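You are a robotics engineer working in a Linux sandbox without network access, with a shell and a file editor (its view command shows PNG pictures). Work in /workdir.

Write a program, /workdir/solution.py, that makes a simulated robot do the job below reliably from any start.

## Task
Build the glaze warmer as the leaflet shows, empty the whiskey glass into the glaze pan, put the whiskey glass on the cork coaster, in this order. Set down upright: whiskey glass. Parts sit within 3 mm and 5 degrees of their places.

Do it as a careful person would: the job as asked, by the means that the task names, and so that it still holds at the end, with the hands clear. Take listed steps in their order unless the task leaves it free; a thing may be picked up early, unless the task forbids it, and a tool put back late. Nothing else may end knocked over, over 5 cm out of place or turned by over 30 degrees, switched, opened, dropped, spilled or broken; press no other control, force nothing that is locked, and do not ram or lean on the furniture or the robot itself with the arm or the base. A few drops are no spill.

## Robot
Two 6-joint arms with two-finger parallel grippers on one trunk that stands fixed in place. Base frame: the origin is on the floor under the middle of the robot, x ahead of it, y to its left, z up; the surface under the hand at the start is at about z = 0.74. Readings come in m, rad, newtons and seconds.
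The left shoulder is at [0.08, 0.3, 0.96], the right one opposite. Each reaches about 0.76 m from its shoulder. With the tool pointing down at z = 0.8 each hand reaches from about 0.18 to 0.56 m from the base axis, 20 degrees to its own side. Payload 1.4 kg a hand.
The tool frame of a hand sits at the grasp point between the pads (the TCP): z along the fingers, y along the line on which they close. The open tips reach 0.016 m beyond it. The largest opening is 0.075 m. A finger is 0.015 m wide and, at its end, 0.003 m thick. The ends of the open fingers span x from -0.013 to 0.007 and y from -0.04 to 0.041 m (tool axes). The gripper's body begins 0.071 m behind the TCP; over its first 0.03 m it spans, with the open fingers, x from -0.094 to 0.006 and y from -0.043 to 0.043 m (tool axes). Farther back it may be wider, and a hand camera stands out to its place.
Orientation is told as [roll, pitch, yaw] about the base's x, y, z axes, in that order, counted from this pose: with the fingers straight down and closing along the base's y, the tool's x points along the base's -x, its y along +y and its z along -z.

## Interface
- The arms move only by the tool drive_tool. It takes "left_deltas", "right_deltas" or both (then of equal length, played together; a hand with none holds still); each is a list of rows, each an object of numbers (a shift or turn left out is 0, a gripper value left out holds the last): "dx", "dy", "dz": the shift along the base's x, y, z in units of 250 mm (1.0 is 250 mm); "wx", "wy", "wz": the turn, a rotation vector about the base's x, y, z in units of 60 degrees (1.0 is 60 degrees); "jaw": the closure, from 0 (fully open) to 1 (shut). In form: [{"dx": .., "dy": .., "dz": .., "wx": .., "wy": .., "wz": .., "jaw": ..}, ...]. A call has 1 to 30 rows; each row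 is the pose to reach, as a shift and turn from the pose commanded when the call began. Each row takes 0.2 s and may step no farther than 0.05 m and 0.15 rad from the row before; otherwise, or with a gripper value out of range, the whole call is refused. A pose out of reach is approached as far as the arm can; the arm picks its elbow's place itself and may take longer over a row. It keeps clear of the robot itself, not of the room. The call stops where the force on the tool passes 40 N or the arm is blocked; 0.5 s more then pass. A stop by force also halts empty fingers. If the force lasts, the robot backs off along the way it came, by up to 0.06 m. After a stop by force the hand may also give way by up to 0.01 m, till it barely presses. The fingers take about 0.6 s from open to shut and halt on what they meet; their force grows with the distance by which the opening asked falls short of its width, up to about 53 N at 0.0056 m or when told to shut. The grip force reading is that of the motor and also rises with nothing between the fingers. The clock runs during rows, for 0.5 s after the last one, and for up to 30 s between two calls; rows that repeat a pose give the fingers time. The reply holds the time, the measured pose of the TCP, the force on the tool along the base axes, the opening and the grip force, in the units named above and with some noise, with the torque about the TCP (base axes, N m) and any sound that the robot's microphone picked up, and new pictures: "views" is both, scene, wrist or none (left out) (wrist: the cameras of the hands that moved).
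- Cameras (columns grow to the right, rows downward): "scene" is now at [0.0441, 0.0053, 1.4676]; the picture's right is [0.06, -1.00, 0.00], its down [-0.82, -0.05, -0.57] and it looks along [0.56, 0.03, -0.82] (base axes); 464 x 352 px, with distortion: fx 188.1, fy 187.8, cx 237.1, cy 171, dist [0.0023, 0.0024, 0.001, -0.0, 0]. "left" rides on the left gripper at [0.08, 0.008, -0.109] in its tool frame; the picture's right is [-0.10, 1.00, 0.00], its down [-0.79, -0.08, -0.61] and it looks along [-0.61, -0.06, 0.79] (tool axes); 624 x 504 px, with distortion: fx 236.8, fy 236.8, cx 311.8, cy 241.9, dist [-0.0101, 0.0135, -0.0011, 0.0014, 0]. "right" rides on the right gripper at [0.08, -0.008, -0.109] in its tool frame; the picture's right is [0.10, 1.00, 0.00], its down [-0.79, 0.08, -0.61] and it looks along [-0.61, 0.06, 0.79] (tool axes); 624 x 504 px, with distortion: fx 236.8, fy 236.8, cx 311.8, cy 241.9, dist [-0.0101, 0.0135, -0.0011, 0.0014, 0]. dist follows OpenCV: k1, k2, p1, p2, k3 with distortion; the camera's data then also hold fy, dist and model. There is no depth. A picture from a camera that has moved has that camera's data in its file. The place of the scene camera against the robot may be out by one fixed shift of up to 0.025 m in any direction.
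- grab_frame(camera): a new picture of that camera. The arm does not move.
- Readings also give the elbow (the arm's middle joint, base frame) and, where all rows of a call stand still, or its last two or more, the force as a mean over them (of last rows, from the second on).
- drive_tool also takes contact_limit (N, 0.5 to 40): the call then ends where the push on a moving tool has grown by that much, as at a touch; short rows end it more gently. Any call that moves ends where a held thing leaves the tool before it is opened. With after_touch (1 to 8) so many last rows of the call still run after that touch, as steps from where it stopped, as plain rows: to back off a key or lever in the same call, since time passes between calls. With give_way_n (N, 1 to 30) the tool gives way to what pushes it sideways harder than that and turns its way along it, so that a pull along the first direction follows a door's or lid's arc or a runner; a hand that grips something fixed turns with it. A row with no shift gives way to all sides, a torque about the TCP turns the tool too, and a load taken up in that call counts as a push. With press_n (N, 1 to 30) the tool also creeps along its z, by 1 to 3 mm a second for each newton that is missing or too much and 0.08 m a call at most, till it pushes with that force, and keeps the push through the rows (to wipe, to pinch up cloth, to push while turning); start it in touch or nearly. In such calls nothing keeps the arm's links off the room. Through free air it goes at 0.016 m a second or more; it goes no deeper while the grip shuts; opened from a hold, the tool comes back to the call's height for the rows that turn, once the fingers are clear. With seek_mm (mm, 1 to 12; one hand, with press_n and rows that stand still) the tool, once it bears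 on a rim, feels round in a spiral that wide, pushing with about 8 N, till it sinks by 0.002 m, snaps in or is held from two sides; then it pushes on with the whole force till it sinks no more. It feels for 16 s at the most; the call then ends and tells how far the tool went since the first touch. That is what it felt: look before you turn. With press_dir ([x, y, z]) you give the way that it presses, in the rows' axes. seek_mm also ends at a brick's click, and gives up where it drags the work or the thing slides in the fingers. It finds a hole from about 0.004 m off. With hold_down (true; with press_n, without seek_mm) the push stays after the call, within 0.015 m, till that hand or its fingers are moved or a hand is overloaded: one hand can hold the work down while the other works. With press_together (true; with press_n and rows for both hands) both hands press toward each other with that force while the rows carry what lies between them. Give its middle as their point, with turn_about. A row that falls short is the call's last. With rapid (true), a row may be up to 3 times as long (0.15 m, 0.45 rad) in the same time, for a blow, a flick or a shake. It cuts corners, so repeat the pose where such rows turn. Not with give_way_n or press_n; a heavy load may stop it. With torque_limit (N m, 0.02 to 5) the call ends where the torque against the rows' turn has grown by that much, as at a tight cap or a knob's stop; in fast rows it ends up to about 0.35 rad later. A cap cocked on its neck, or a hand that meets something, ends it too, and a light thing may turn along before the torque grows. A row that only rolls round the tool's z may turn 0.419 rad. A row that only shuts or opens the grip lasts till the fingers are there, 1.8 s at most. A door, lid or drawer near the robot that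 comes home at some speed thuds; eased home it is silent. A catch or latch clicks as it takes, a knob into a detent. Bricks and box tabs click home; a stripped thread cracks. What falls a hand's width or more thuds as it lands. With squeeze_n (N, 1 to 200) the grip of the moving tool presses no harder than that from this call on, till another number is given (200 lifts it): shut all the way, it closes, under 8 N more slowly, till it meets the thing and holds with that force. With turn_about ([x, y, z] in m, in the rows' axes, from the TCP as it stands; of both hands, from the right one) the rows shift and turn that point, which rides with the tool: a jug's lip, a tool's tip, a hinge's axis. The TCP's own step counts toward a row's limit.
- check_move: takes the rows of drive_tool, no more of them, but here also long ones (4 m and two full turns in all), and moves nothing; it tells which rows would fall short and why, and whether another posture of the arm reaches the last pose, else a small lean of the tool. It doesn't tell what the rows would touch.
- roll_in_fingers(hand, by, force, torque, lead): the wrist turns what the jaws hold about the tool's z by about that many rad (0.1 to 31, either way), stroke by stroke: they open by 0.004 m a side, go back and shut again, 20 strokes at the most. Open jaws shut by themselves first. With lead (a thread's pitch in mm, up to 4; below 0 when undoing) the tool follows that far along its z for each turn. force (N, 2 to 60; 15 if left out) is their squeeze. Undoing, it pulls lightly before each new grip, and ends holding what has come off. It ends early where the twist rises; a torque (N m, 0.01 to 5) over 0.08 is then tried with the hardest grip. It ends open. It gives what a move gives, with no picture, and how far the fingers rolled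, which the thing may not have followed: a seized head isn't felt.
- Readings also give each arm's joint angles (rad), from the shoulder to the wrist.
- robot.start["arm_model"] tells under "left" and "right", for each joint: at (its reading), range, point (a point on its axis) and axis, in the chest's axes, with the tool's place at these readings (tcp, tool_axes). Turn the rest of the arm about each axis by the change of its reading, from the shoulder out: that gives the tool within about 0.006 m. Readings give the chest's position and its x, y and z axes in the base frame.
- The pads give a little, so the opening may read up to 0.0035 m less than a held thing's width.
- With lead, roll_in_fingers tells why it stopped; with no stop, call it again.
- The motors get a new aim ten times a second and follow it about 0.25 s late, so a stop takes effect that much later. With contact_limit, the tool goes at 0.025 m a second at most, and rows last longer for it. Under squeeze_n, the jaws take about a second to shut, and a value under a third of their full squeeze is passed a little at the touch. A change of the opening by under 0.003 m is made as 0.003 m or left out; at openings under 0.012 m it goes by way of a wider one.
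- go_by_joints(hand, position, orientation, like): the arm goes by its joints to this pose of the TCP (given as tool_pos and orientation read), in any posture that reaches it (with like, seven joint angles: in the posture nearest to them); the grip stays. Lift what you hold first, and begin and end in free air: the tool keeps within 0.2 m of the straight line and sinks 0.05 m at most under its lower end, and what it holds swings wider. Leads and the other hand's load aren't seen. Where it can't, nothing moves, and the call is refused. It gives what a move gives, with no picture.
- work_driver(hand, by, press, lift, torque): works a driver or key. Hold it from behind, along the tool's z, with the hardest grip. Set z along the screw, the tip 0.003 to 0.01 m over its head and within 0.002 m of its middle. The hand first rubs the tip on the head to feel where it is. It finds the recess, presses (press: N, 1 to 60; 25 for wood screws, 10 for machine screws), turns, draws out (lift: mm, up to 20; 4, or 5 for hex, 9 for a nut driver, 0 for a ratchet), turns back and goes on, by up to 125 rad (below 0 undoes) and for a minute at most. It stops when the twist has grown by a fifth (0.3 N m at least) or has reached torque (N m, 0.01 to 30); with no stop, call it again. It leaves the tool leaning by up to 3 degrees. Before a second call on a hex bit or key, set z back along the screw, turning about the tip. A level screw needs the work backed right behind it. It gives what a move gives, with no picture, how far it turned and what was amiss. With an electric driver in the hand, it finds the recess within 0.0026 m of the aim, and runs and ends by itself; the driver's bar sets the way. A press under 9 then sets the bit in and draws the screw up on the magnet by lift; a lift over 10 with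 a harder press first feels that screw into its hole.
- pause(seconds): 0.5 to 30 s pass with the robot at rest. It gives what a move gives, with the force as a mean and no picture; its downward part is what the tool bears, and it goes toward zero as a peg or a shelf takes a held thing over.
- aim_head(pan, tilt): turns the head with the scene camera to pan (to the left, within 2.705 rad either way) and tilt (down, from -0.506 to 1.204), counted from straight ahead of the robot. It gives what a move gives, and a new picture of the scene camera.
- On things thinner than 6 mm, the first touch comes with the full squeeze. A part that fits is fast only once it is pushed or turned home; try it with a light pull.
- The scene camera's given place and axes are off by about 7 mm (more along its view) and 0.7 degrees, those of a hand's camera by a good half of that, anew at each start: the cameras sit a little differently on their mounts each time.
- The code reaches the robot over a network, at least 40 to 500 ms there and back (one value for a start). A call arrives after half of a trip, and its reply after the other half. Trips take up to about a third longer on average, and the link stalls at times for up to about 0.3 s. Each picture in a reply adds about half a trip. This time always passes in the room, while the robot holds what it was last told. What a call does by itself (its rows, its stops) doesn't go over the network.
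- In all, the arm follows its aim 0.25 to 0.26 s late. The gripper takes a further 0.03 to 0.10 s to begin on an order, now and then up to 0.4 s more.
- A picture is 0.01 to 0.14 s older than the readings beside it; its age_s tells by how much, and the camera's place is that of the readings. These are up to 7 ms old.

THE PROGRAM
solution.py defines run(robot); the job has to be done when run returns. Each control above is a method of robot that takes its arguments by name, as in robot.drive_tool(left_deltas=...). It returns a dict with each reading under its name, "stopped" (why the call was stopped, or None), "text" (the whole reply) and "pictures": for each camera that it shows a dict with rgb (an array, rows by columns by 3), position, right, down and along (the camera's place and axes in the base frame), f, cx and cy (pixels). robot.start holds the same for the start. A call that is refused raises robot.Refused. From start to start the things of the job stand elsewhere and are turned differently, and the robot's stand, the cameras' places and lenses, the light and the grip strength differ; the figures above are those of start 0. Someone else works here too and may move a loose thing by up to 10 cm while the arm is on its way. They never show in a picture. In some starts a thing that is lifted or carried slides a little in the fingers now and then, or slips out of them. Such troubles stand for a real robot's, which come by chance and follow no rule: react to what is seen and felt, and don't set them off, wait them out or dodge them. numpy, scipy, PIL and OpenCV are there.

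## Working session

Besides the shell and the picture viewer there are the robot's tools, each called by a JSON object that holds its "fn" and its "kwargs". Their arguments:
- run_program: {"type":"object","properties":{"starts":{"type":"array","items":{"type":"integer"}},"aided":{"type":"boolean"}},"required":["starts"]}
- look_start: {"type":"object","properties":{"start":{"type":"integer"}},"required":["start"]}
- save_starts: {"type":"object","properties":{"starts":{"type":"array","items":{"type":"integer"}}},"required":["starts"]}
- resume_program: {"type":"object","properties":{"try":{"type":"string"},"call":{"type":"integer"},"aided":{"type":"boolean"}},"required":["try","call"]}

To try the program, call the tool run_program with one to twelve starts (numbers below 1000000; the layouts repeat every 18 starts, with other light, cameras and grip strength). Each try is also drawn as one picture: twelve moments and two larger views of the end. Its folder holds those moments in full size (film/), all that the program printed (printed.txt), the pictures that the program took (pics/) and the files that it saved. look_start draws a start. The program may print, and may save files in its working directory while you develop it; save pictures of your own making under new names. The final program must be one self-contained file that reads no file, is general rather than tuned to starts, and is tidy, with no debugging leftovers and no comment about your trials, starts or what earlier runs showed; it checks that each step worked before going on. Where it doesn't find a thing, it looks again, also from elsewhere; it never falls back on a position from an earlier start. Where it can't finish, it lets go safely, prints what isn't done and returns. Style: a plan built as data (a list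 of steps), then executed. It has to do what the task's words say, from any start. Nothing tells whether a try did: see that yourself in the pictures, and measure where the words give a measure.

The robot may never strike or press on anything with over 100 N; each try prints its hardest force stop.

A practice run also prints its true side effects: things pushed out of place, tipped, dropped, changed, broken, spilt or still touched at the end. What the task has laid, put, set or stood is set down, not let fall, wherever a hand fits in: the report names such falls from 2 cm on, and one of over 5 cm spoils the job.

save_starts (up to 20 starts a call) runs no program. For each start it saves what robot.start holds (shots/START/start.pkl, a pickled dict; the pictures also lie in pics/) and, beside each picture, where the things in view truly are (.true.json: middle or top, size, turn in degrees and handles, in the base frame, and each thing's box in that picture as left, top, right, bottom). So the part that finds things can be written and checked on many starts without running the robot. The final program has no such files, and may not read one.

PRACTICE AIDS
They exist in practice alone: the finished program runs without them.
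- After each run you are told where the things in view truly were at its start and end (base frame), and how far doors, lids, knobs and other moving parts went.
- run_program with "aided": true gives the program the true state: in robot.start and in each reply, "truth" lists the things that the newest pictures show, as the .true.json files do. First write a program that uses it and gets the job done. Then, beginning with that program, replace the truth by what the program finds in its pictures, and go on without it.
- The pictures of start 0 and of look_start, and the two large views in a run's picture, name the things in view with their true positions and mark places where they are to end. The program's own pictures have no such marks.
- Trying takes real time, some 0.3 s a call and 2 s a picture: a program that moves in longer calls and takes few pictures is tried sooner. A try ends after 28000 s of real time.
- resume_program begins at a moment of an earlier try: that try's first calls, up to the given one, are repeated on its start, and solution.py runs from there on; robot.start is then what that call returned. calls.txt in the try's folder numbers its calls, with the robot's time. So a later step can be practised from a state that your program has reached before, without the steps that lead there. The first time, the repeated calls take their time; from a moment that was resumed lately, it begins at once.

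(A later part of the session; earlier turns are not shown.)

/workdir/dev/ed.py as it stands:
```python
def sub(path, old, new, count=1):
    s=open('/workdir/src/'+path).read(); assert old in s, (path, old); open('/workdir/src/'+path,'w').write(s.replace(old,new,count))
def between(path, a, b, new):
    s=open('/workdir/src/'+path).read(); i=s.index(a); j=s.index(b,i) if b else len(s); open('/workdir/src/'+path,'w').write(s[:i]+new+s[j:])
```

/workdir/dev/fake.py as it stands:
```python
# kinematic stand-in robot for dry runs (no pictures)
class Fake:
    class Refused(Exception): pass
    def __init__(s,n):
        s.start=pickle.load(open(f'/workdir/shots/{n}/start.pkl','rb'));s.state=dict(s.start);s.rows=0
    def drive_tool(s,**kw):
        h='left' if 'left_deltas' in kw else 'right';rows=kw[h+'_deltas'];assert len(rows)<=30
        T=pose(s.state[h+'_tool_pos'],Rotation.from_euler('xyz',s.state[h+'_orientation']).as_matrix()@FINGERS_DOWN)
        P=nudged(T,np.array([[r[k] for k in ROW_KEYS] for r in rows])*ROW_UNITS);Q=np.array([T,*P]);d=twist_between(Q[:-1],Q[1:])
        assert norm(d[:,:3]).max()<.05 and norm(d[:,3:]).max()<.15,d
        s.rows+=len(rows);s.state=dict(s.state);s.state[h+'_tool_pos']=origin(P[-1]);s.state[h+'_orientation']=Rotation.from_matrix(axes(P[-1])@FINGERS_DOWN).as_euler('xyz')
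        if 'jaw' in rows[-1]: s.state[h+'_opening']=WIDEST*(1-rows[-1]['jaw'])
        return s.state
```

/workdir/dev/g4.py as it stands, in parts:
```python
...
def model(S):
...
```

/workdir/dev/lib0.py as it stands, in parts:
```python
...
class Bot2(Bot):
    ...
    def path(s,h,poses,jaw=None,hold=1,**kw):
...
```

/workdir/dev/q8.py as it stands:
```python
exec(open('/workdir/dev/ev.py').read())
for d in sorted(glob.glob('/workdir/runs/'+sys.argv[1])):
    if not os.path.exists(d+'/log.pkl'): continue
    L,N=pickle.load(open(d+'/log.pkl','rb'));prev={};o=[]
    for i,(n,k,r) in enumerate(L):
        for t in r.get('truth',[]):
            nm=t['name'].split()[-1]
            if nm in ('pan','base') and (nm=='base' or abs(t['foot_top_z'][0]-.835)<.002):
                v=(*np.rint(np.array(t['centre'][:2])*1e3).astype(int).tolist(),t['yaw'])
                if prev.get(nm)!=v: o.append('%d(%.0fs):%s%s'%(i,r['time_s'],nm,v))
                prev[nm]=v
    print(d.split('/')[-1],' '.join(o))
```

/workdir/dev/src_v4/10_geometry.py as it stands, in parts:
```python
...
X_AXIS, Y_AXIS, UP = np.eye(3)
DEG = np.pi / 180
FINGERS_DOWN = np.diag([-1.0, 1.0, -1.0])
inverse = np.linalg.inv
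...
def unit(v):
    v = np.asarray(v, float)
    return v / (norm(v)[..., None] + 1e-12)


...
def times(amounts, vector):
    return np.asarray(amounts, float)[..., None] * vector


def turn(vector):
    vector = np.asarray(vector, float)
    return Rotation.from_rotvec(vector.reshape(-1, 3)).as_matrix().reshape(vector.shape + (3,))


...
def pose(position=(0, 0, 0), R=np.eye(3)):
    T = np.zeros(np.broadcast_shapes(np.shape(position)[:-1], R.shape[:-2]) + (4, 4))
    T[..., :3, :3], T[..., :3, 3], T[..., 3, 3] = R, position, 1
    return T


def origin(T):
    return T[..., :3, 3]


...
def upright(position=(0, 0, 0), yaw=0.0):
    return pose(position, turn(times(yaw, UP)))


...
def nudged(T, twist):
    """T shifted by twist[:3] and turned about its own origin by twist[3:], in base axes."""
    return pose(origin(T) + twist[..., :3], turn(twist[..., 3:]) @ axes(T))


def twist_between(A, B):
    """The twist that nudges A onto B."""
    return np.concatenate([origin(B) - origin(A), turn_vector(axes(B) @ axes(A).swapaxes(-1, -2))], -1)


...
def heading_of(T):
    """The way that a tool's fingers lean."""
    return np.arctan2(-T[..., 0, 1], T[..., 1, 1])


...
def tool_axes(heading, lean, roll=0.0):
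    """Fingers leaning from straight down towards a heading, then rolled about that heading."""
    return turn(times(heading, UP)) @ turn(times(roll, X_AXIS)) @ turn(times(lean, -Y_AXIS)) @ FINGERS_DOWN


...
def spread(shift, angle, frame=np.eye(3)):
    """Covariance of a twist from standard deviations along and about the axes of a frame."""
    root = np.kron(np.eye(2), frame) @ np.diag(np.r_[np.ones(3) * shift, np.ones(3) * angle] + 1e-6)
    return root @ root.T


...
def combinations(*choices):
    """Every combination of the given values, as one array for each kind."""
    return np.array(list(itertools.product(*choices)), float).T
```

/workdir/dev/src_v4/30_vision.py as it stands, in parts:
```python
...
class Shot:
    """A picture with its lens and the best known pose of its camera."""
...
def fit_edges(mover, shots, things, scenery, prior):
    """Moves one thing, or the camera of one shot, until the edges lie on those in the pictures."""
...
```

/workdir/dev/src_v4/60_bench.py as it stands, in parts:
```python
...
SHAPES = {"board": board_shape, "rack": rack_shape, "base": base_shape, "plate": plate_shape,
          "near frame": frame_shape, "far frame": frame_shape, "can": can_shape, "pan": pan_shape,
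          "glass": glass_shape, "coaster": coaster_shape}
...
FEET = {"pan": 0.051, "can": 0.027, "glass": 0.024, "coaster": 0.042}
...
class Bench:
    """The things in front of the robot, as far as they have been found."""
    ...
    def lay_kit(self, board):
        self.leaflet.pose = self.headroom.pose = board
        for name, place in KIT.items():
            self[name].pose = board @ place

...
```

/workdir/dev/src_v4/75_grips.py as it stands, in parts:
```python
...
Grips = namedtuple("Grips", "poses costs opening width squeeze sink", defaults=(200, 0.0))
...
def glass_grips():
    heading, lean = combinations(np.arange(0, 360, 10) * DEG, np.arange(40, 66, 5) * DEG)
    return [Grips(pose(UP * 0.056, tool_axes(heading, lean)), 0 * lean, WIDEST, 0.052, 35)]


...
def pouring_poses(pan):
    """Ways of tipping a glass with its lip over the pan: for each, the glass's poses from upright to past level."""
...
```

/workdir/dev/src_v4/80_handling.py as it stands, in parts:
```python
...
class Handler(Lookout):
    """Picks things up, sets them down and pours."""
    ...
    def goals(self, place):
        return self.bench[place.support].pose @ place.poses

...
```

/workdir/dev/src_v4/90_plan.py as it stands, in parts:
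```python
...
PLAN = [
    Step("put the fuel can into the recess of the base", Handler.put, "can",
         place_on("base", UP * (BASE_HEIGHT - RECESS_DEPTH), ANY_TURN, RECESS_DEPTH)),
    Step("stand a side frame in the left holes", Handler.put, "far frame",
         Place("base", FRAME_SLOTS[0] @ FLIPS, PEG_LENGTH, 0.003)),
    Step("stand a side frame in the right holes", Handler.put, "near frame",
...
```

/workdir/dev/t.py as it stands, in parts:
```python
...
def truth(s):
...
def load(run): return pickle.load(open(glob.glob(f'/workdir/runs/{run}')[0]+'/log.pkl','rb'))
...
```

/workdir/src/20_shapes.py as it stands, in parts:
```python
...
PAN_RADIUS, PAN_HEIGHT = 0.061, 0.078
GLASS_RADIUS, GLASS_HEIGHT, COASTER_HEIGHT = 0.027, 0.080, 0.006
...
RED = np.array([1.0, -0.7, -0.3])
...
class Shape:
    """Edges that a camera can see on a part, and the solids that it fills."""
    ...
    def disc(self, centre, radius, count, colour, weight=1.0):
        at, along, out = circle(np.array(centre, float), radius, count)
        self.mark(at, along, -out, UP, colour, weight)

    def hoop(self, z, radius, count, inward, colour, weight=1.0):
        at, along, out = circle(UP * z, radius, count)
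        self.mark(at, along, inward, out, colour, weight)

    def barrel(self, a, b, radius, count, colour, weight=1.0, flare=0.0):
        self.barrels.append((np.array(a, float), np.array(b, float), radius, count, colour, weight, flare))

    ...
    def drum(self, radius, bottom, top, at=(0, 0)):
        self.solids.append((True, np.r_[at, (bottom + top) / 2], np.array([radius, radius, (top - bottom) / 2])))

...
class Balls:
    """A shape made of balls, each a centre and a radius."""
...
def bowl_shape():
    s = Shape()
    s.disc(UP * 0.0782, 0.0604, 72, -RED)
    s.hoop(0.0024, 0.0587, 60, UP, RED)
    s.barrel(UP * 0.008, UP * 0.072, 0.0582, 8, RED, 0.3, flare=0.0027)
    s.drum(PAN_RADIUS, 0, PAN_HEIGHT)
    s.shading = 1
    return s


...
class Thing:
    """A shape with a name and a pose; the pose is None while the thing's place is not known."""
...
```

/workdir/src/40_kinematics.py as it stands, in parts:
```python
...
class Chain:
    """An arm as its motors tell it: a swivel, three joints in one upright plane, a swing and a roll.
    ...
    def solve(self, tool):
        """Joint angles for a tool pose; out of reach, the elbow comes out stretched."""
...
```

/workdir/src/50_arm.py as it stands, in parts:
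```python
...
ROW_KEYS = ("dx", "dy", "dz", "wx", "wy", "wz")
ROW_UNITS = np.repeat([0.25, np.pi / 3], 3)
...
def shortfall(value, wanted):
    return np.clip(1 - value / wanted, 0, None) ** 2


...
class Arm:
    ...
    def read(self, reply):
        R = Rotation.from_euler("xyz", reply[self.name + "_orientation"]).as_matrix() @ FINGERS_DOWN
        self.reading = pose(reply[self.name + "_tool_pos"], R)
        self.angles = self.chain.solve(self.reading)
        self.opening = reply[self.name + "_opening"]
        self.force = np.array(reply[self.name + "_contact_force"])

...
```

```bash
cd /workdir; export OMP_NUM_THREADS=1 OPENBLAS_NUM_THREADS=1; python3 - <<'E'
exec(open('/workdir/dev/ed.py').read())
between('75_grips.py','def pouring_poses(pan):',None,'''def pouring_poses(pan):
    """Ways of tipping a glass with its lip over the pan: for each, the glass's poses from upright to past level.

    The lip comes down as the glass clears the rim, and goes up a little at the end, when the hand dips.
    """
    way, drift, spin = (values[:, None] * DEG for values in combinations(
        range(0, 360, 10), (-30, 0, 30), (-70, -60, -50, -40, 40, 50, 60, 70)))
    share, inset = np.linspace(0, 1, 15), 0.035
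    tilt, out = 110 * DEG * share, turn(times(way + drift * share, UP))
    foot_room = np.minimum(GLASS_HEIGHT * np.cos(tilt), inset / np.tan(tilt + 1e-6))
    height = PAN_HEIGHT + 0.018 + np.maximum(foot_room, -0.05 * np.cos(tilt))
    lip = origin(pan) - (PAN_RADIUS - inset) * out[..., 0] + times(height, UP)
    return (pose(lip, out @ turn(times(tilt, Y_AXIS))) @ pose((-GLASS_RADIUS, 0, -GLASS_HEIGHT))
            @ upright(yaw=spin * (1 - 0.25 * share)))


def plan_pour(arm, obstacles, glass, pan, grip):
    """The cost of the least awkward way to empty a glass that is held so, and the tool's path."""
    paths = pouring_poses(pan.pose) @ upright(yaw=-heading_of(grip)) @ grip
    slack = arm.slack(paths[:, ::2]).min(1)
    roomiest = np.argsort(-slack)[:80]
    paths, slack = paths[roomiest], slack[roomiest]
    gaps = arm.gaps(paths[:, ::2].reshape(-1, 4, 4), 2 * GLASS_RADIUS, obstacles, glass, inverse(grip))
    gaps = gaps.reshape(len(paths), -1, len(obstacles), 2).min(1)
    costs = 3 * (shortfall(slack, 0.3) + shortfall(gaps, np.array([0.03, 0.02])).sum((1, 2)))
    costs[(slack < 0.03) | (gaps.min((1, 2)) < 0.005)] = np.inf
    return costs.min(), paths[costs.argmin()]
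''')
E
cat > /tmp/b2.py <<'E'
exec(open('/workdir/dev/t.py').read());exec(open('/workdir/dev/fake.py').read())
j=Handler(Fake(0))
for s in (10,2,12,17):
    j.bench=b=Bench();T=truth(s);b.lay_kit(T['board'])
    for n in FEET: b[n].pose=T[n]
    for st in PLAN[:5]: b[st.thing].pose=j.goals(st.place)[0]
    g=b['glass']
    for arm in j.arms:
      o=[]
      for lean in (45,50,55,60,65,70):
        grip=pose(UP*.056,tool_axes(0,lean*DEG));cost,p=plan_pour(arm,b.obstacles,g,b['pan'],grip)
        gp=arm.gaps(p,.054,[b['pan']],g,inverse(grip))[:,0]*1e3
        o.append('%d: %.1f s%.2f b%.0f@%d f%.0f@%d'%(lean,cost,arm.slack(p).min(),gp[:,0].min(),gp[:,0].argmin(),gp[:,1].min(),gp[:,1].argmin()))
      print(s,arm.name,' | '.join(o))
E
python3 /tmp/b2.py
cat > dev/q11.py <<'E'
exec(open('/workdir/dev/ev.py').read())
V=pickle.load(open('/workdir/v/panviews.pkl','rb'));rows=[]
for r in V:
    sh=Shot.__new__(Shot);vars(sh).update(r['shot']);sh.in_front=[Thing('arm',Balls(b),pose()) for b in sh.in_front];r['shot']=sh
    first=min(x['call'] for x in V if x['run']==r['run'])
    if r['call']<first+9 and not r['run'].startswith('014'): r['kind']=['own','wit'][r['call']-first] if r['call']<first+2 else 'top';rows.append(r)
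def shape(rim=(.0782,.0604,1),foot=(.0024,.0587,1),barrel=(.0582,.0027,.3)):
    s=Shape();s.disc(UP*rim[0],rim[1],72,-RED,rim[2]);s.hoop(*foot[:2],60,UP,RED,foot[2]);s.barrel(UP*.008,UP*.072,barrel[0],8,RED,barrel[2],flare=barrel[1]);s.drum(PAN_RADIUS,0,PAN_HEIGHT);s.shading=1;return s
def test(name,sp,rise=.0003,tilt=.2):
    E=defaultdict(list)
    for r in rows:
        T=r['poses'];sh=r['shot'];sc=[Thing(k,SHAPES[k](),v) for k,v in T.items() if v is not None and k in SHAPES and k!='pan']
        t=Thing('pan',sp,T['base']@upright((0,0,.083),135*DEG));f=fit_edges(t,[sh],[t],sc,spread([.002,.002,rise],[tilt*DEG,tilt*DEG,.01*DEG]))
        if f.in_view<15: continue
        e=(inverse(T['base'])@t.pose)[:3,3]-r['truth'][0];v=unit((t.position-sh.eye)*[1,1,0]);E[r['kind']].append([e@v*1e3,np.cross(v,e)[2]*1e3,e[2]*1e3])
    print(name,*['%s n%d along %.2f+-%.2f lat %.2f+-%.2f z %.2f+-%.2f |'%(k,len(v),*np.c_[np.mean(v,0),np.std(v,0)].ravel()) for k,v in E.items()])
test('now',shape());test('rim',shape(foot=(.0024,.0587,1e-6),barrel=(.0582,.0027,1e-6)));test('foot',shape(rim=(.0782,.0604,1e-6)))
test('now free',shape(),.002,2);test('rim free',shape(foot=(.0024,.0587,1e-6),barrel=(.0582,.0027,1e-6)),.002,.2)
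E
python3 dev/q11.py
```

```text
10 right 45: inf s-0.10 b-9@14 f-15@14 | 50: inf s0.01 b-3@14 f-10@14 | 55: inf s0.14 b4@14 f-8@6 | 60: 2.8 s0.15 b18@14 f5@14 | 65: 1.1 s0.20 b26@14 f10@4 | 70: 0.8 s0.27 b27@14 f10@4
10 left 45: inf s-0.10 b-9@14 f-15@14 | 50: inf s0.14 b-3@14 f-10@14 | 55: inf s0.25 b4@14 f-5@14 | 60: 2.2 s0.09 b25@14 f10@4 | 65: 0.9 s0.25 b26@14 f10@4 | 70: 0.8 s0.29 b34@14 f10@4
2 right 45: inf s0.16 b-22@13 f-15@14 | 50: inf s0.24 b-15@13 f-10@14 | 55: inf s0.29 b10@14 f-7@7 | 60: 1.2 s0.24 b23@14 f9@14 | 65: 0.9 s0.24 b32@14 f10@4 | 70: 0.7 s0.33 b33@14 f10@4
2 left 45: inf s-0.10 b-9@14 f-15@14 | 50: inf s-0.10 b-3@14 f-10@14 | 55: inf s-0.10 b10@14 f-1@14 | 60: inf s0.02 b11@14 f1@14 | 65: 2.9 s0.15 b15@14 f7@14 | 70: 1.3 s0.16 b26@12 f10@4
12 right 45: inf s0.23 b4@14 f-7@14 | 50: inf s0.28 b13@14 f-0@14 | 55: 1.4 s0.29 b22@14 f8@14 | 60: 0.6 s0.33 b26@14 f11@4 | 65: 0.6 s0.42 b36@14 f11@4 | 70: 0.6 s0.50 b33@14 f11@4
12 left 45: inf s0.16 b-9@14 f-15@14 | 50: inf s0.24 b-3@14 f-10@14 | 55: inf s0.28 b10@14 f-1@14 | 60: 0.9 s0.24 b25@14 f10@4 | 65: 0.8 s0.28 b34@14 f10@4 | 70: 0.7 s0.43 b27@14 f10@4
17 right 45: inf s0.23 b4@14 f-7@14 | 50: inf s0.30 b13@14 f-6@5 | 55: 1.4 s0.27 b22@14 f8@14 | 60: 0.6 s0.38 b31@14 f11@4 | 65: 0.6 s0.38 b36@14 f11@4 | 70: 0.6 s0.38 b46@14 f11@4
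17 left 45: inf s0.20 b-5@14 f-13@14 | 50: inf s0.28 b7@14 f-4@14 | 55: 1.4 s0.36 b22@14 f8@14 | 60: 0.6 s0.41 b32@14 f11@4 | 65: 0.6 s0.47 b41@14 f11@4 | 70: 0.6 s0.52 b49@14 f11@4
now own n13 along -0.69+-0.71 lat 0.55+-0.50 z 0.39+-0.29 | wit n13 along 0.81+-0.49 lat -0.33+-0.51 z 0.41+-0.06 | top n22 along 0.61+-0.75 lat -0.23+-0.86 z 0.44+-0.11 |
rim own n13 along -0.92+-0.61 lat 0.55+-0.55 z 0.42+-0.24 | wit n13 along 0.31+-0.70 lat -0.31+-0.59 z 0.43+-0.06 | top n17 along -0.09+-0.68 lat 0.00+-1.11 z 0.40+-0.07 |
foot own n8 along -0.19+-0.60 lat 0.46+-0.44 z 0.51+-0.01 | wit n13 along 0.93+-0.57 lat -0.28+-0.45 z 0.52+-0.03 | top n22 along 0.62+-0.75 lat -0.17+-0.85 z 0.53+-0.05 |
now free own n13 along -0.73+-0.93 lat 0.48+-0.42 z 0.34+-0.64 | wit n13 along 1.16+-0.60 lat -0.28+-0.48 z -0.18+-0.45 | top n22 along 0.69+-0.59 lat -0.25+-0.88 z -0.06+-0.65 |
rim free own n13 along -0.88+-0.82 lat 0.47+-0.45 z 0.40+-0.56 | wit n13 along 1.00+-0.85 lat -0.31+-0.55 z -0.03+-0.48 | top n17 along 0.61+-0.62 lat -0.10+-1.07 z -0.28+-0.58 |
```

```bash
cd /workdir; export OMP_NUM_THREADS=1 OPENBLAS_NUM_THREADS=1; python3 - <<'E'
exec(open('/workdir/dev/ed.py').read())
sub('20_shapes.py','s.hoop(0.0024, 0.0587, 60, UP, RED)','s.hoop(0.0024, 0.0581, 60, UP, RED, 0.6)')
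sub('75_grips.py','np.arange(40, 66, 5) * DEG)\n    return [Grips(pose(UP * 0.056','np.arange(50, 71, 4) * DEG)\n    return [Grips(pose(UP * 0.056')
E
(python3 dev/p1.py "range(18)" > /tmp/p1.txt 2>&1 &) ; awk '/left holes t/{f=1} /right holes t/{f=0} f' runs/017_start14/dbg.txt | grep -v " fit " | cut -c1-150 | head -60
```

```text
[47] ===== stand a side frame in the left holes t 129.2
[51] fingers left 0.0301 0.0 [ 0.8 -0.1 -0.3]
[52] ease left () err (1.5 -1.0 -1.7 mm, -0.2 0.5 0.4 deg) F [ 1.6 -1.2 -0.5]
[55] ease left () err (0.9 0.0 2.4 mm, -0.0 -0.3 -0.0 deg) F [-0.8 -0.3 -0.6]
[56] fingers left 0.0077 50.5 [-2.   0.5  0.9]
[57] ease left (-3.0,) err (-0.1 -0.3 3.4 mm, -0.1 0.1 0.0 deg) F [-0.4  1.  -2.1]
[59] measured 
[59] -- seat far frame left grip z-lean 39
[62] ease left () (-7.0 -0.3 51.2 mm, 2.7 0.9 -0.4 deg) F [ 0.9  0.1 -1.9]
[63] measured (-8.5 -2.0 49.7 mm, 2.8 1.2 -0.3 deg)
[64] ease left () (-1.8 1.3 14.8 mm, 0.0 0.2 0.2 deg) F [-1.1  0.8 -3.2]
[65] ease left () (0.7 -0.3 15.7 mm, -0.1 -0.0 -0.3 deg) F [-0.7  0.7 -2.8]
[66] measured (0.4 -0.6 15.1 mm, -0.0 0.3 -0.3 deg)
[67] ease left () (3.8 -2.0 11.2 mm, -0.4 -0.8 -0.0 deg) F [-1.   0.3 -1.3]
[69] ease left () (-1.2 1.0 13.4 mm, 0.3 0.4 0.1 deg) F [-1.4  0.2 -2.1]
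[70] measured (-1.4 1.2 13.6 mm, 0.3 0.4 0.0 deg)
[71] ease left () (0.7 -1.6 17.5 mm, -0.2 -0.2 -0.2 deg) F [ 0.1  0.  -3.2]
[72] ease left () (0.0 1.1 14.3 mm, -0.0 -0.0 -0.1 deg) F [ 0.  -1.4 -2.7]
[73] ease left () (0.4 -0.0 9.8 mm, 0.1 -0.4 0.2 deg) F [-1.8  0.   1.3]
[75] ease left () (0.7 0.9 14.7 mm, 0.1 0.0 0.4 deg) F [ 0.1  0.3 -3. ]
[76] measured (-0.1 -0.0 14.3 mm, 0.2 0.2 0.4 deg)
[77] ease left () (-1.1 0.4 8.9 mm, 0.2 -0.4 1.5 deg) F [-1.   0.6 -2.2]
[79] ease left () (-1.2 0.6 15.9 mm, 0.2 0.4 -0.1 deg) F [ 0.8 -0.3 -2.7]
[80] measured (-1.8 0.5 15.4 mm, 0.2 0.6 -0.1 deg)
[81] ease left () (3.3 -0.8 17.4 mm, -0.1 -0.5 2.4 deg) F [-0.8  0.6 -2.8]
[82] ease left () (-0.5 2.2 15.3 mm, -0.0 0.2 2.4 deg) F [-0.8  0.8 -2.7]
[83] ease left () (1.6 -1.5 16.0 mm, -0.2 -0.3 2.2 deg) F [ 1.5 -1.3 -3. ]
[84] ease left () (5.6 -1.4 11.8 mm, -0.5 -0.7 2.3 deg) F [-0.2 -0.3 -2.3]
[85] TROUBLE the far frame does not go into its place
[86] -- seat far frame left grip z-lean 40
[88] ease left () (-2.8 3.1 48.3 mm, 0.5 0.8 0.0 deg) F [-2.2  1.5 -3.4]
[91] measured (-1.4 1.2 47.1 mm, 0.4 -0.1 0.1 deg)
[92] ease left () (-1.4 0.5 14.4 mm, 0.1 0.0 0.0 deg) F [-0.1 -0.3 -3.6]
[94] measured (-2.0 0.7 14.1 mm, 0.0 0.5 0.0 deg)
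[95] ease left () (1.7 -1.5 15.2 mm, -0.1 -0.2 0.0 deg) F [ 0.3 -0.2 -2.3]
[96] ease left () (-2.0 1.2 10.4 mm, 0.1 0.7 -0.3 deg) F [ 0.5  0.  -4.3]
[97] ease left () (0.4 -0.4 16.7 mm, -0.0 -0.1 0.1 deg) F [ 1.6 -0.2 -3.5]
[98] ease left () (1.4 -0.3 9.3 mm, -0.1 -0.6 0.1 deg) F [ 0.  -1.1 -1.6]
[100] ease left () (1.7 1.2 18.7 mm, 0.2 -0.2 0.3 deg) F [ 0.2  0.2 -3.9]
[101] ease left () (-1.6 0.5 15.4 mm, -0.2 -0.0 -0.0 deg) F [ 0.1 -0.2 -2.7]
[103] measured (-1.6 0.3 14.8 mm, -0.2 0.1 0.0 deg)
[104] ease left () (0.1 -1.0 15.1 mm, -0.0 -0.1 -0.3 deg) F [ 0.1 -0.1 -2.5]
[105] ease left () (1.6 1.8 4.6 mm, 0.1 0.0 0.4 deg) F [ 0.  -0.2 -2.3]
[106] ease left (4.5,) (-0.5 1.3 -0.7 mm, 0.2 0.1 0.1 deg) F [-0.1  0.2  0.9]
[108] measured (-1.1 0.5 0.3 mm, 0.2 -0.0 -0.0 deg)
[109] fingers left 0.0297 0.1 [-0.1 -0.6  0.5]
[115]    truth side frame [0.358, -0.165, 0.797] 0.0 0 [0.757, 0.837]
[115]    truth side frame [0.551, 0.075, 0.8] 90.0 0 [0.76, 0.84]
```

```bash
cd /workdir; export OMP_NUM_THREADS=1 OPENBLAS_NUM_THREADS=1; cat > dev/j1.py <<'E'
exec(open('/workdir/dev/ev.py').read())
def rd(r,h): return pose(r[h+'_tool_pos'],Rotation.from_euler('xyz',r[h+'_orientation']).as_matrix()@FINGERS_DOWN)
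def track(run):
    L,N=load(run);st=L[0][2];ch={h:Chain(st['arm_model'][h],np.array(st['chest position'])) for h in ('left','right')}
    cmd={h:rd(st,h) for h in ch};out=[]
    for i,(n,k,r) in enumerate(L[1:],1):
        if n!='drive_tool': continue
        h='left' if 'left_deltas' in k else 'right';rows=k[h+'_deltas']
        tw=np.array([[x[q] for q in ROW_KEYS] for x in rows])*ROW_UNITS;P=nudged(cmd[h],tw);cmd[h]=rd(r,h) if r['stopped'] else P[-1]
        q=ch[h].solve(P);wig=len(rows)==12 and abs(np.diff(q[:,1],2)).max()>.04
        out.append(dict(i=i,h=h,wig=wig,q=q[-1],e=ch[h].solve(rd(r,h))-q[-1],te=twist_between(P[-1],rd(r,h)),dt=r['time_s']-L[i-1][2]['time_s'],op=r[h+'_opening'],F=r[h+'_contact_force'],text=r['text']))
    return out
if __name__=='__main__':
  if len(sys.argv)>2:
    for o in track(sys.argv[1]):
        if o['i'] in eval(sys.argv[2]): print(o['i'],o['h'][0],'W' if o['wig'] else ' ','%.1fs'%o['dt'],np.round(o['q'],2),np.round(o['e']*1e3,1),np.round(o['te'][:3]*1e3,1))
  else:
    for d in sorted(glob.glob('/workdir/runs/'+sys.argv[1])):
        T=track(d.split('/')[-1])
        for h in ('left','right'):
            W=[o for o in T if o['wig'] and o['h']==h and o['F'][2]<0];D=[b['e']-a['e'] for a,b in zip(W,W[1:]) if abs(b['q']-a['q']).max()<.25 and abs(a['op']-b['op'])<.002]
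            if len(D)>3: print(d[-11:],h,len(D),np.round(np.median(np.abs(D),0)*1.05e3,1),'dt %.2f'%np.median([o['dt'] for o in W]))
E
python3 dev/j1.py "01[5-7]*"; python3 dev/j1.py 017_start14 "range(61,107)" | grep -v "^[0-9]* r"
```

```text
/015_start0 left 16 [1.3 4.  5.7 3.6 2.2 1.5] dt 3.00
/015_start0 right 28 [1.1 2.4 5.1 4.9 1.9 2.1] dt 3.00
015_start10 left 34 [1.  2.5 4.  6.  1.1 1.4] dt 3.20
015_start10 right 7 [ 1.   5.6 12.8 12.   2.2  1.1] dt 3.10
/015_start9 left 4 [1.1 1.8 3.  3.1 0.4 1.3] dt 3.00
/015_start9 right 28 [0.9 2.6 5.1 3.2 2.2 1.8] dt 3.00
016_start16 left 7 [0.9 4.8 4.8 4.1 2.1 1.4] dt 3.20
016_start16 right 17 [0.5 2.9 3.3 3.9 1.7 0.8] dt 3.20
/016_start2 right 130 [0.9 4.9 4.5 4.8 2.7 2.1] dt 3.00
/016_start3 left 7 [1.  3.6 5.4 4.  2.6 2.2] dt 3.00
/016_start3 right 22 [0.9 2.9 5.8 4.9 2.4 1.9] dt 3.00
/016_start7 left 4 [ 1.3  0.8 10.5 13.3  2.4  0.7] dt 3.10
/016_start7 right 75 [1.2 3.3 3.2 6.4 2.6 1.4] dt 3.10
017_start12 right 21 [0.8 3.8 4.8 3.3 2.5 2.3] dt 3.30
017_start13 right 18 [1.  1.8 5.3 4.4 1.8 2.3] dt 3.10
017_start14 left 40 [1.3 3.6 6.  4.5 2.  1.4] dt 3.10
017_start14 right 8 [1.2 5.8 4.8 7.1 2.6 2.3] dt 3.10
017_start15 left 12 [0.7 3.4 3.3 4.  2.9 1.4] dt 3.10
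017_start15 right 11 [0.5 4.4 7.3 5.7 2.6 1.1] dt 3.10
017_start17 left 10 [1.2 2.7 4.  3.1 2.  1.9] dt 3.10
017_start17 right 10 [0.9 3.9 3.3 8.  2.6 2.7] dt 3.10
/017_start2 right 4 [2.  1.6 8.4 7.1 2.1 1.7] dt 3.00
/017_start4 right 28 [1.3 2.6 3.4 3.7 2.4 2.2] dt 3.10
/017_start8 right 15 [1.  1.5 3.  4.1 2.1 1.6] dt 3.20
61 l   1.1s [-0.52  0.66  1.16  0.61 -0.32 -0.39] [ -1.2  24.6 -16.1  49.3  11.7   2.7] [ -7.6   1.6 -13.2]
62 l W 3.1s [-0.52  0.66  1.17  0.6  -0.32 -0.39] [-0.5 16.2 14.2 26.4  5.9 -1.7] [ -9.8   4.1 -16.8]
63 l   0.9s [-0.52  0.66  1.17  0.6  -0.32 -0.39] [ 0.  17.6 12.2 28.8  7.  -1.9] [ -9.8   4.2 -17.1]
64 l W 3.4s [-0.49  0.69  1.27  0.43 -0.29 -0.39] [-0.4 16.2 17.9 26.3  4.6 -2.8] [-11.6   5.  -18.3]
65 l W 3.1s [-0.49  0.7   1.27  0.43 -0.28 -0.39] [ 0.5 17.8 16.7 23.8  8.1  1.5] [-10.9   4.7 -18.6]
66 l   0.9s [-0.49  0.7   1.27  0.43 -0.28 -0.39] [ 0.9 19.2 13.6 27.3  9.1  1.2] [-10.8   4.7 -18.7]
67 l W 3.4s [-0.49  0.71  1.29  0.39 -0.29 -0.39] [ 0.5  8.4  5.6 28.2  8.2  1.8] [ -7.8   3.1 -10.2]
68 l   0.9s [-0.49  0.71  1.28  0.4  -0.29 -0.39] [ 0.5 14.2 11.3 25.   7.6  2.6] [ -9.3   4.  -14.9]
69 l W 3.1s [-0.49  0.69  1.27  0.43 -0.29 -0.39] [ 0.3 23.4 14.5 28.9  6.7  0.7] [-11.7   5.3 -21.3]
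70 l   0.9s [-0.49  0.69  1.27  0.43 -0.29 -0.39] [ 0.4 21.5 17.8 24.8  7.9  1.6] [-11.7   5.2 -21. ]
71 l W 3.4s [-0.49  0.69  1.28  0.42 -0.29 -0.39] [-0.9 20.2 10.6 31.7  9.4  1.3] [-11.2   3.8 -18.8]
72 l W 3.1s [-0.49  0.69  1.28  0.41 -0.29 -0.39] [ 1.3 19.3 16.5 25.  11.6  4.6] [-11.2   4.8 -19.6]
73 l W 3.1s [-0.49  0.71  1.29  0.38 -0.29 -0.4 ] [-1.   6.9 12.1 36.9  4.5  2.9] [-11.2   4.7 -12.8]
74 l   0.9s [-0.49  0.7   1.28  0.4  -0.29 -0.4 ] [ 1.5 15.3 22.2 19.7  7.1  3.5] [-11.2   5.8 -18.7]
75 l W 3.1s [-0.49  0.69  1.27  0.42 -0.29 -0.4 ] [ 1.9 24.5 12.5 27.   6.6 -0. ] [-10.5   5.6 -21. ]
76 l   0.9s [-0.49  0.69  1.27  0.42 -0.29 -0.4 ] [ 1.8 25.  11.6 28.5  6.9 -0.4] [-10.6   5.5 -21.1]
77 l W 3.4s [-0.5   0.71  1.29  0.39 -0.31 -0.42] [ 0.8  9.3 18.  29.4  5.5  6.6] [-11.4   5.9 -15.2]
78 l   0.9s [-0.5   0.7   1.28  0.41 -0.31 -0.42] [ 0.9 19.1 21.3 22.3  5.3  6.1] [-11.8   6.3 -20.7]
79 l W 3.1s [-0.49  0.69  1.28  0.42 -0.29 -0.39] [ 2.  24.8  9.3 36.4  7.7  1.7] [-11.4   6.  -21.3]
80 l   0.9s [-0.49  0.69  1.28  0.42 -0.29 -0.39] [ 2.  25.9  7.1 39.4  8.5  1.1] [-11.5   5.9 -21.5]
81 l W 3.4s [-0.5   0.7   1.26  0.42 -0.32 -0.43] [ 0.1 23.   6.3 32.8  6.3 -0.4] [-10.    4.3 -18.9]
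82 l W 3.1s [-0.49  0.7   1.27  0.43 -0.31 -0.43] [ 1.3 16.7 15.5 32.3  8.4  0. ] [-11.8   5.6 -18.6]
83 l W 3.1s [-0.5   0.71  1.26  0.43 -0.31 -0.43] [-2.3 15.4 15.6 28.6  8.  -1. ] [-11.8   3.4 -17.6]
84 l W 3.0s [-0.49  0.73  1.28  0.39 -0.31 -0.43] [-1.6  7.2 -0.8 37.9  9.3 -0.8] [-8.3  1.7 -8.6]
85 l   0.9s [-0.49  0.72  1.27  0.41 -0.31 -0.43] [-0.9 12.7  6.9 25.4  7.8 -2.7] [ -8.4   2.4 -12.6]
86 l   2.5s [-0.49  0.65  1.17  0.57 -0.31 -0.43] [-2.4 28.4 15.7 30.5  6.4 -1. ] [-12.    3.7 -24.7]
87 l   1.1s [-0.49  0.65  1.22  0.53 -0.29 -0.39] [-2.3 22.2 16.2 30.7  5.1 -9.7] [-12.    3.7 -21.4]
88 l W 3.1s [-0.49  0.65  1.22  0.53 -0.29 -0.39] [ 1.  14.3 12.9 33.6  6.9  0.6] [-10.5   5.  -16.6]
90 l   0.9s [-0.49  0.65  1.22  0.53 -0.29 -0.39] [-0.  15.2  9.6 36.2  6.3 -0.3] [-10.4   4.4 -16.2]
92 l W 3.6s [-0.49  0.7   1.27  0.44 -0.28 -0.39] [-0.8 15.4 18.3 28.5  5.1 -0.4] [-12.1   5.  -18.3]
93 l   0.9s [-0.49  0.7   1.27  0.44 -0.28 -0.39] [-0.1 14.7 19.7 26.8  7.3  0.4] [-12.1   5.  -18.3]
95 l W 3.7s [-0.49  0.69  1.27  0.42 -0.28 -0.39] [-2.1 19.3 12.  26.9  4.1 -1.7] [-10.7   3.5 -18.1]
96 l W 3.1s [-0.49  0.69  1.28  0.43 -0.28 -0.39] [ 0.2 26.5 14.7 27.  11.3  1.8] [-12.1   4.5 -22.9]
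97 l W 3.1s [-0.49  0.68  1.27  0.43 -0.29 -0.39] [-0.6 23.7 12.8 30.5  9.9 -0.5] [-11.8   4.1 -21.2]
98 l W 3.1s [-0.49  0.71  1.29  0.38 -0.29 -0.39] [-1.5 12.8 10.1 34.4  5.6 -0.8] [-10.9   3.9 -14.9]
99 l   0.8s [-0.49  0.69  1.28  0.4  -0.29 -0.39] [-1.2 23.7 19.3 21.6  5.  -0.1] [-12.1   4.7 -22.3]
100 l W 3.1s [-0.49  0.68  1.27  0.42 -0.29 -0.39] [ 0.7 22.6  4.3 39.   4.4 -0.6] [-10.3   5.1 -18.6]
101 l W 3.1s [-0.49  0.69  1.28  0.42 -0.28 -0.39] [ 1.1 16.6 17.9 30.2  6.9 -1.5] [-12.    5.8 -19.1]
102 l   0.9s [-0.49  0.69  1.28  0.42 -0.28 -0.39] [ 0.8 16.4 18.1 30.1  6.7 -1.7] [-12.1   5.7 -19.1]
104 l W 3.8s [-0.49  0.69  1.27  0.42 -0.28 -0.39] [-0.5 15.9 20.  25.6  8.4  1.5] [-12.1   4.7 -19.1]
105 l W 3.1s [-0.49  0.71  1.29  0.38 -0.29 -0.39] [ 3.4 18.   9.8 35.   6.7 -0.3] [-10.5   6.5 -17.6]
106 l W 3.1s [-0.49  0.74  1.32  0.39 -0.28 -0.39] [ 0.5 -4.4 -7.4 11.7  3.7  1.9] [ 0.4 -0.5  3.4]
```

```bash
cd /workdir; cat /tmp/p1.txt | awk -F'|' '{print $1,"|",$(NF-1),"|",$NF}'
python3 - <<'E'
import json
for o in json.load(open('/workdir/shots/8/pics/000_scene.true.json'))['things']: print(o)
E
```

```text
0 can r 0.9 h20/l45>h20  |  pan l 0.1 h-45/l30>h5  |  glass r 0.8 h60/l58>h60 1.8
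1 can r 0.9 h-0/l45>h-0  |  pan r 0.2 h-0/l50>h-45  |  glass r 1.0 h-0/l62>h-0 1.8
2 can r 0.9 h-0/l45>h-0  |  pan r 0.7 h60/l55>h15  |  glass r 1.0 h-0/l62>h-0 1.9
3 can l 0.9 h-50/l45>h-40  |  pan l 0.5 h41/l50>h-95  |  glass r 0.8 h10/l62>h10 1.9
4 can r 0.9 h60/l45>h50  |  pan r 0.1 h-0/l40>h-45  |  glass r 0.8 h70/l62>h70 1.8
5 can r 1.0 h100/l40>h70  |  pan l 0.2 h-0/l45>h-45  |  glass r 0.8 h40/l62>h40 2.1
6 can r 0.9 h60/l45>h50  |  pan l 0.1 h-30/l35>h5  |  glass r 0.7 h-0/l58>h40 1.9
7 can r 0.9 h-0/l45>h-0  |  pan l 0.2 h-89/l50>h-45  |  glass r 0.7 h10/l62>h10 1.9
8 can l 0.9 h-70/l45>h-50  |  pan r 0.1 h10/l40>h-35  |  glass r 1.0 h60/l58>h60 2.1
9 can r 1.1 h40/l35>h40  |  pan r 0.2 h30/l45>h75  |  glass r 1.0 h-0/l62>h-0 4.4
10 can l 0.9 h-30/l45>h-40  |  pan l 0.2 h50/l45>h5  |  glass l 1.4 h10/l62>h10 1.8
11 can l 0.9 h-60/l45>h-50  |  pan l 0.2 h0/l45>h-45  |  glass r 0.8 h50/l62>h70 1.8
12 can l 1.2 h-150/l45>h-50  |  pan r 0.1 h-0/l30>h-45  |  glass r 2.1 h110/l58>h90 1.4
13 can l 1.0 h-70/l45>h-50  |  pan r 0.1 h-0/l40>h-45  |  glass r 0.7 h70/l62>h50 1.8
14 can l 0.9 h-50/l45>h-50  |  pan l 0.1 h-53/l35>h5  |  glass l 0.9 h-60/l62>h-60 1.8
15 can l 1.0 h-90/l45>h-50  |  pan l 0.2 h50/l45>h5  |  glass l 1.4 h20/l62>h20 1.7
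16 can r 1.0 h50/l40>h50  |  pan l 0.1 h-75/l45>h-45  |  glass r 0.8 h10/l62>h10 1.7
17 can l 1.1 h-110/l40>h-50  |  pan l 0.1 h-60/l30>h-105  |  glass r 1.0 h100/l58>h100 1.2
{'name': 'fuel can', 'centre': [0.287, -0.152, 0.772], 'size': [0.056, 0.056, 0.04], 'yaw': 171.0, 'tilt': 0, 'foot_top_z': [0.752, 0.792], 'box': [272, 194, 293, 217]}
{'name': 'side frame', 'centre': [0.308, -0.265, 0.797], 'size': [0.008, 0.108, 0.08], 'yaw': 0.0, 'tilt': 0, 'foot_top_z': [0.757, 0.837], 'box': [300, 184, 343, 199]}
{'name': 'side frame', 'centre': [0.356, -0.265, 0.797], 'size': [0.008, 0.108, 0.08], 'yaw': 0.0, 'tilt': 0, 'foot_top_z': [0.757, 0.837], 'box': [296, 169, 338, 185]}
{'name': 'top plate', 'centre': [0.512, -0.27, 0.774], 'size': [0.146, 0.146, 0.013], 'yaw': -90.0, 'tilt': 0, 'foot_top_z': [0.768, 0.781], 'box': [279, 123, 332, 161]}
{'name': 'glaze pan', 'centre': [0.468, 0.1, 0.794], 'size': [0.214, 0.123, 0.085], 'yaw': -180.0, 'tilt': 0, 'foot_top_z': [0.752, 0.837], 'handles': [[0.397, 0.1, 0.824]], 'box': [172, 123, 213, 183]}
{'name': 'whiskey glass', 'centre': [0.316, 0.06, 0.792], 'size': [0.054, 0.053, 0.08], 'yaw': -179.0, 'tilt': 0, 'foot_top_z': [0.752, 0.832], 'box': [197, 186, 218, 213]}
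{'name': 'cork coaster', 'centre': [0.304, 0.203, 0.753], 'size': [0.084, 0.084, 0.006], 'yaw': 0.0, 'tilt': 14, 'foot_top_z': [0.74, 0.767], 'box': [149, 200, 175, 227]}
{'name': 'white prep board', 'centre': [0.442, -0.085, 0.754], 'size': [0.56, 0.34, 0.028], 'yaw': -90.0, 'tilt': 0, 'foot_top_z': [0.74, 0.768], 'box': [165, 122, 351, 224]}
{'name': 'warmer base', 'centre': [0.502, -0.085, 0.76], 'size': [0.146, 0.146, 0.017], 'yaw': -90.0, 'tilt': 0, 'foot_top_z': [0.752, 0.769], 'box': [227, 129, 276, 170]}
{'name': 'glaze warmer leaflet', 'centre': [0.768, -0.063, 0.873], 'size': [0.42, 0.193, 0.265], 'yaw': -101.0, 'tilt': 0, 'foot_top_z': [0.74, 1.005], 'box': [173, 20, 305, 120]}
```

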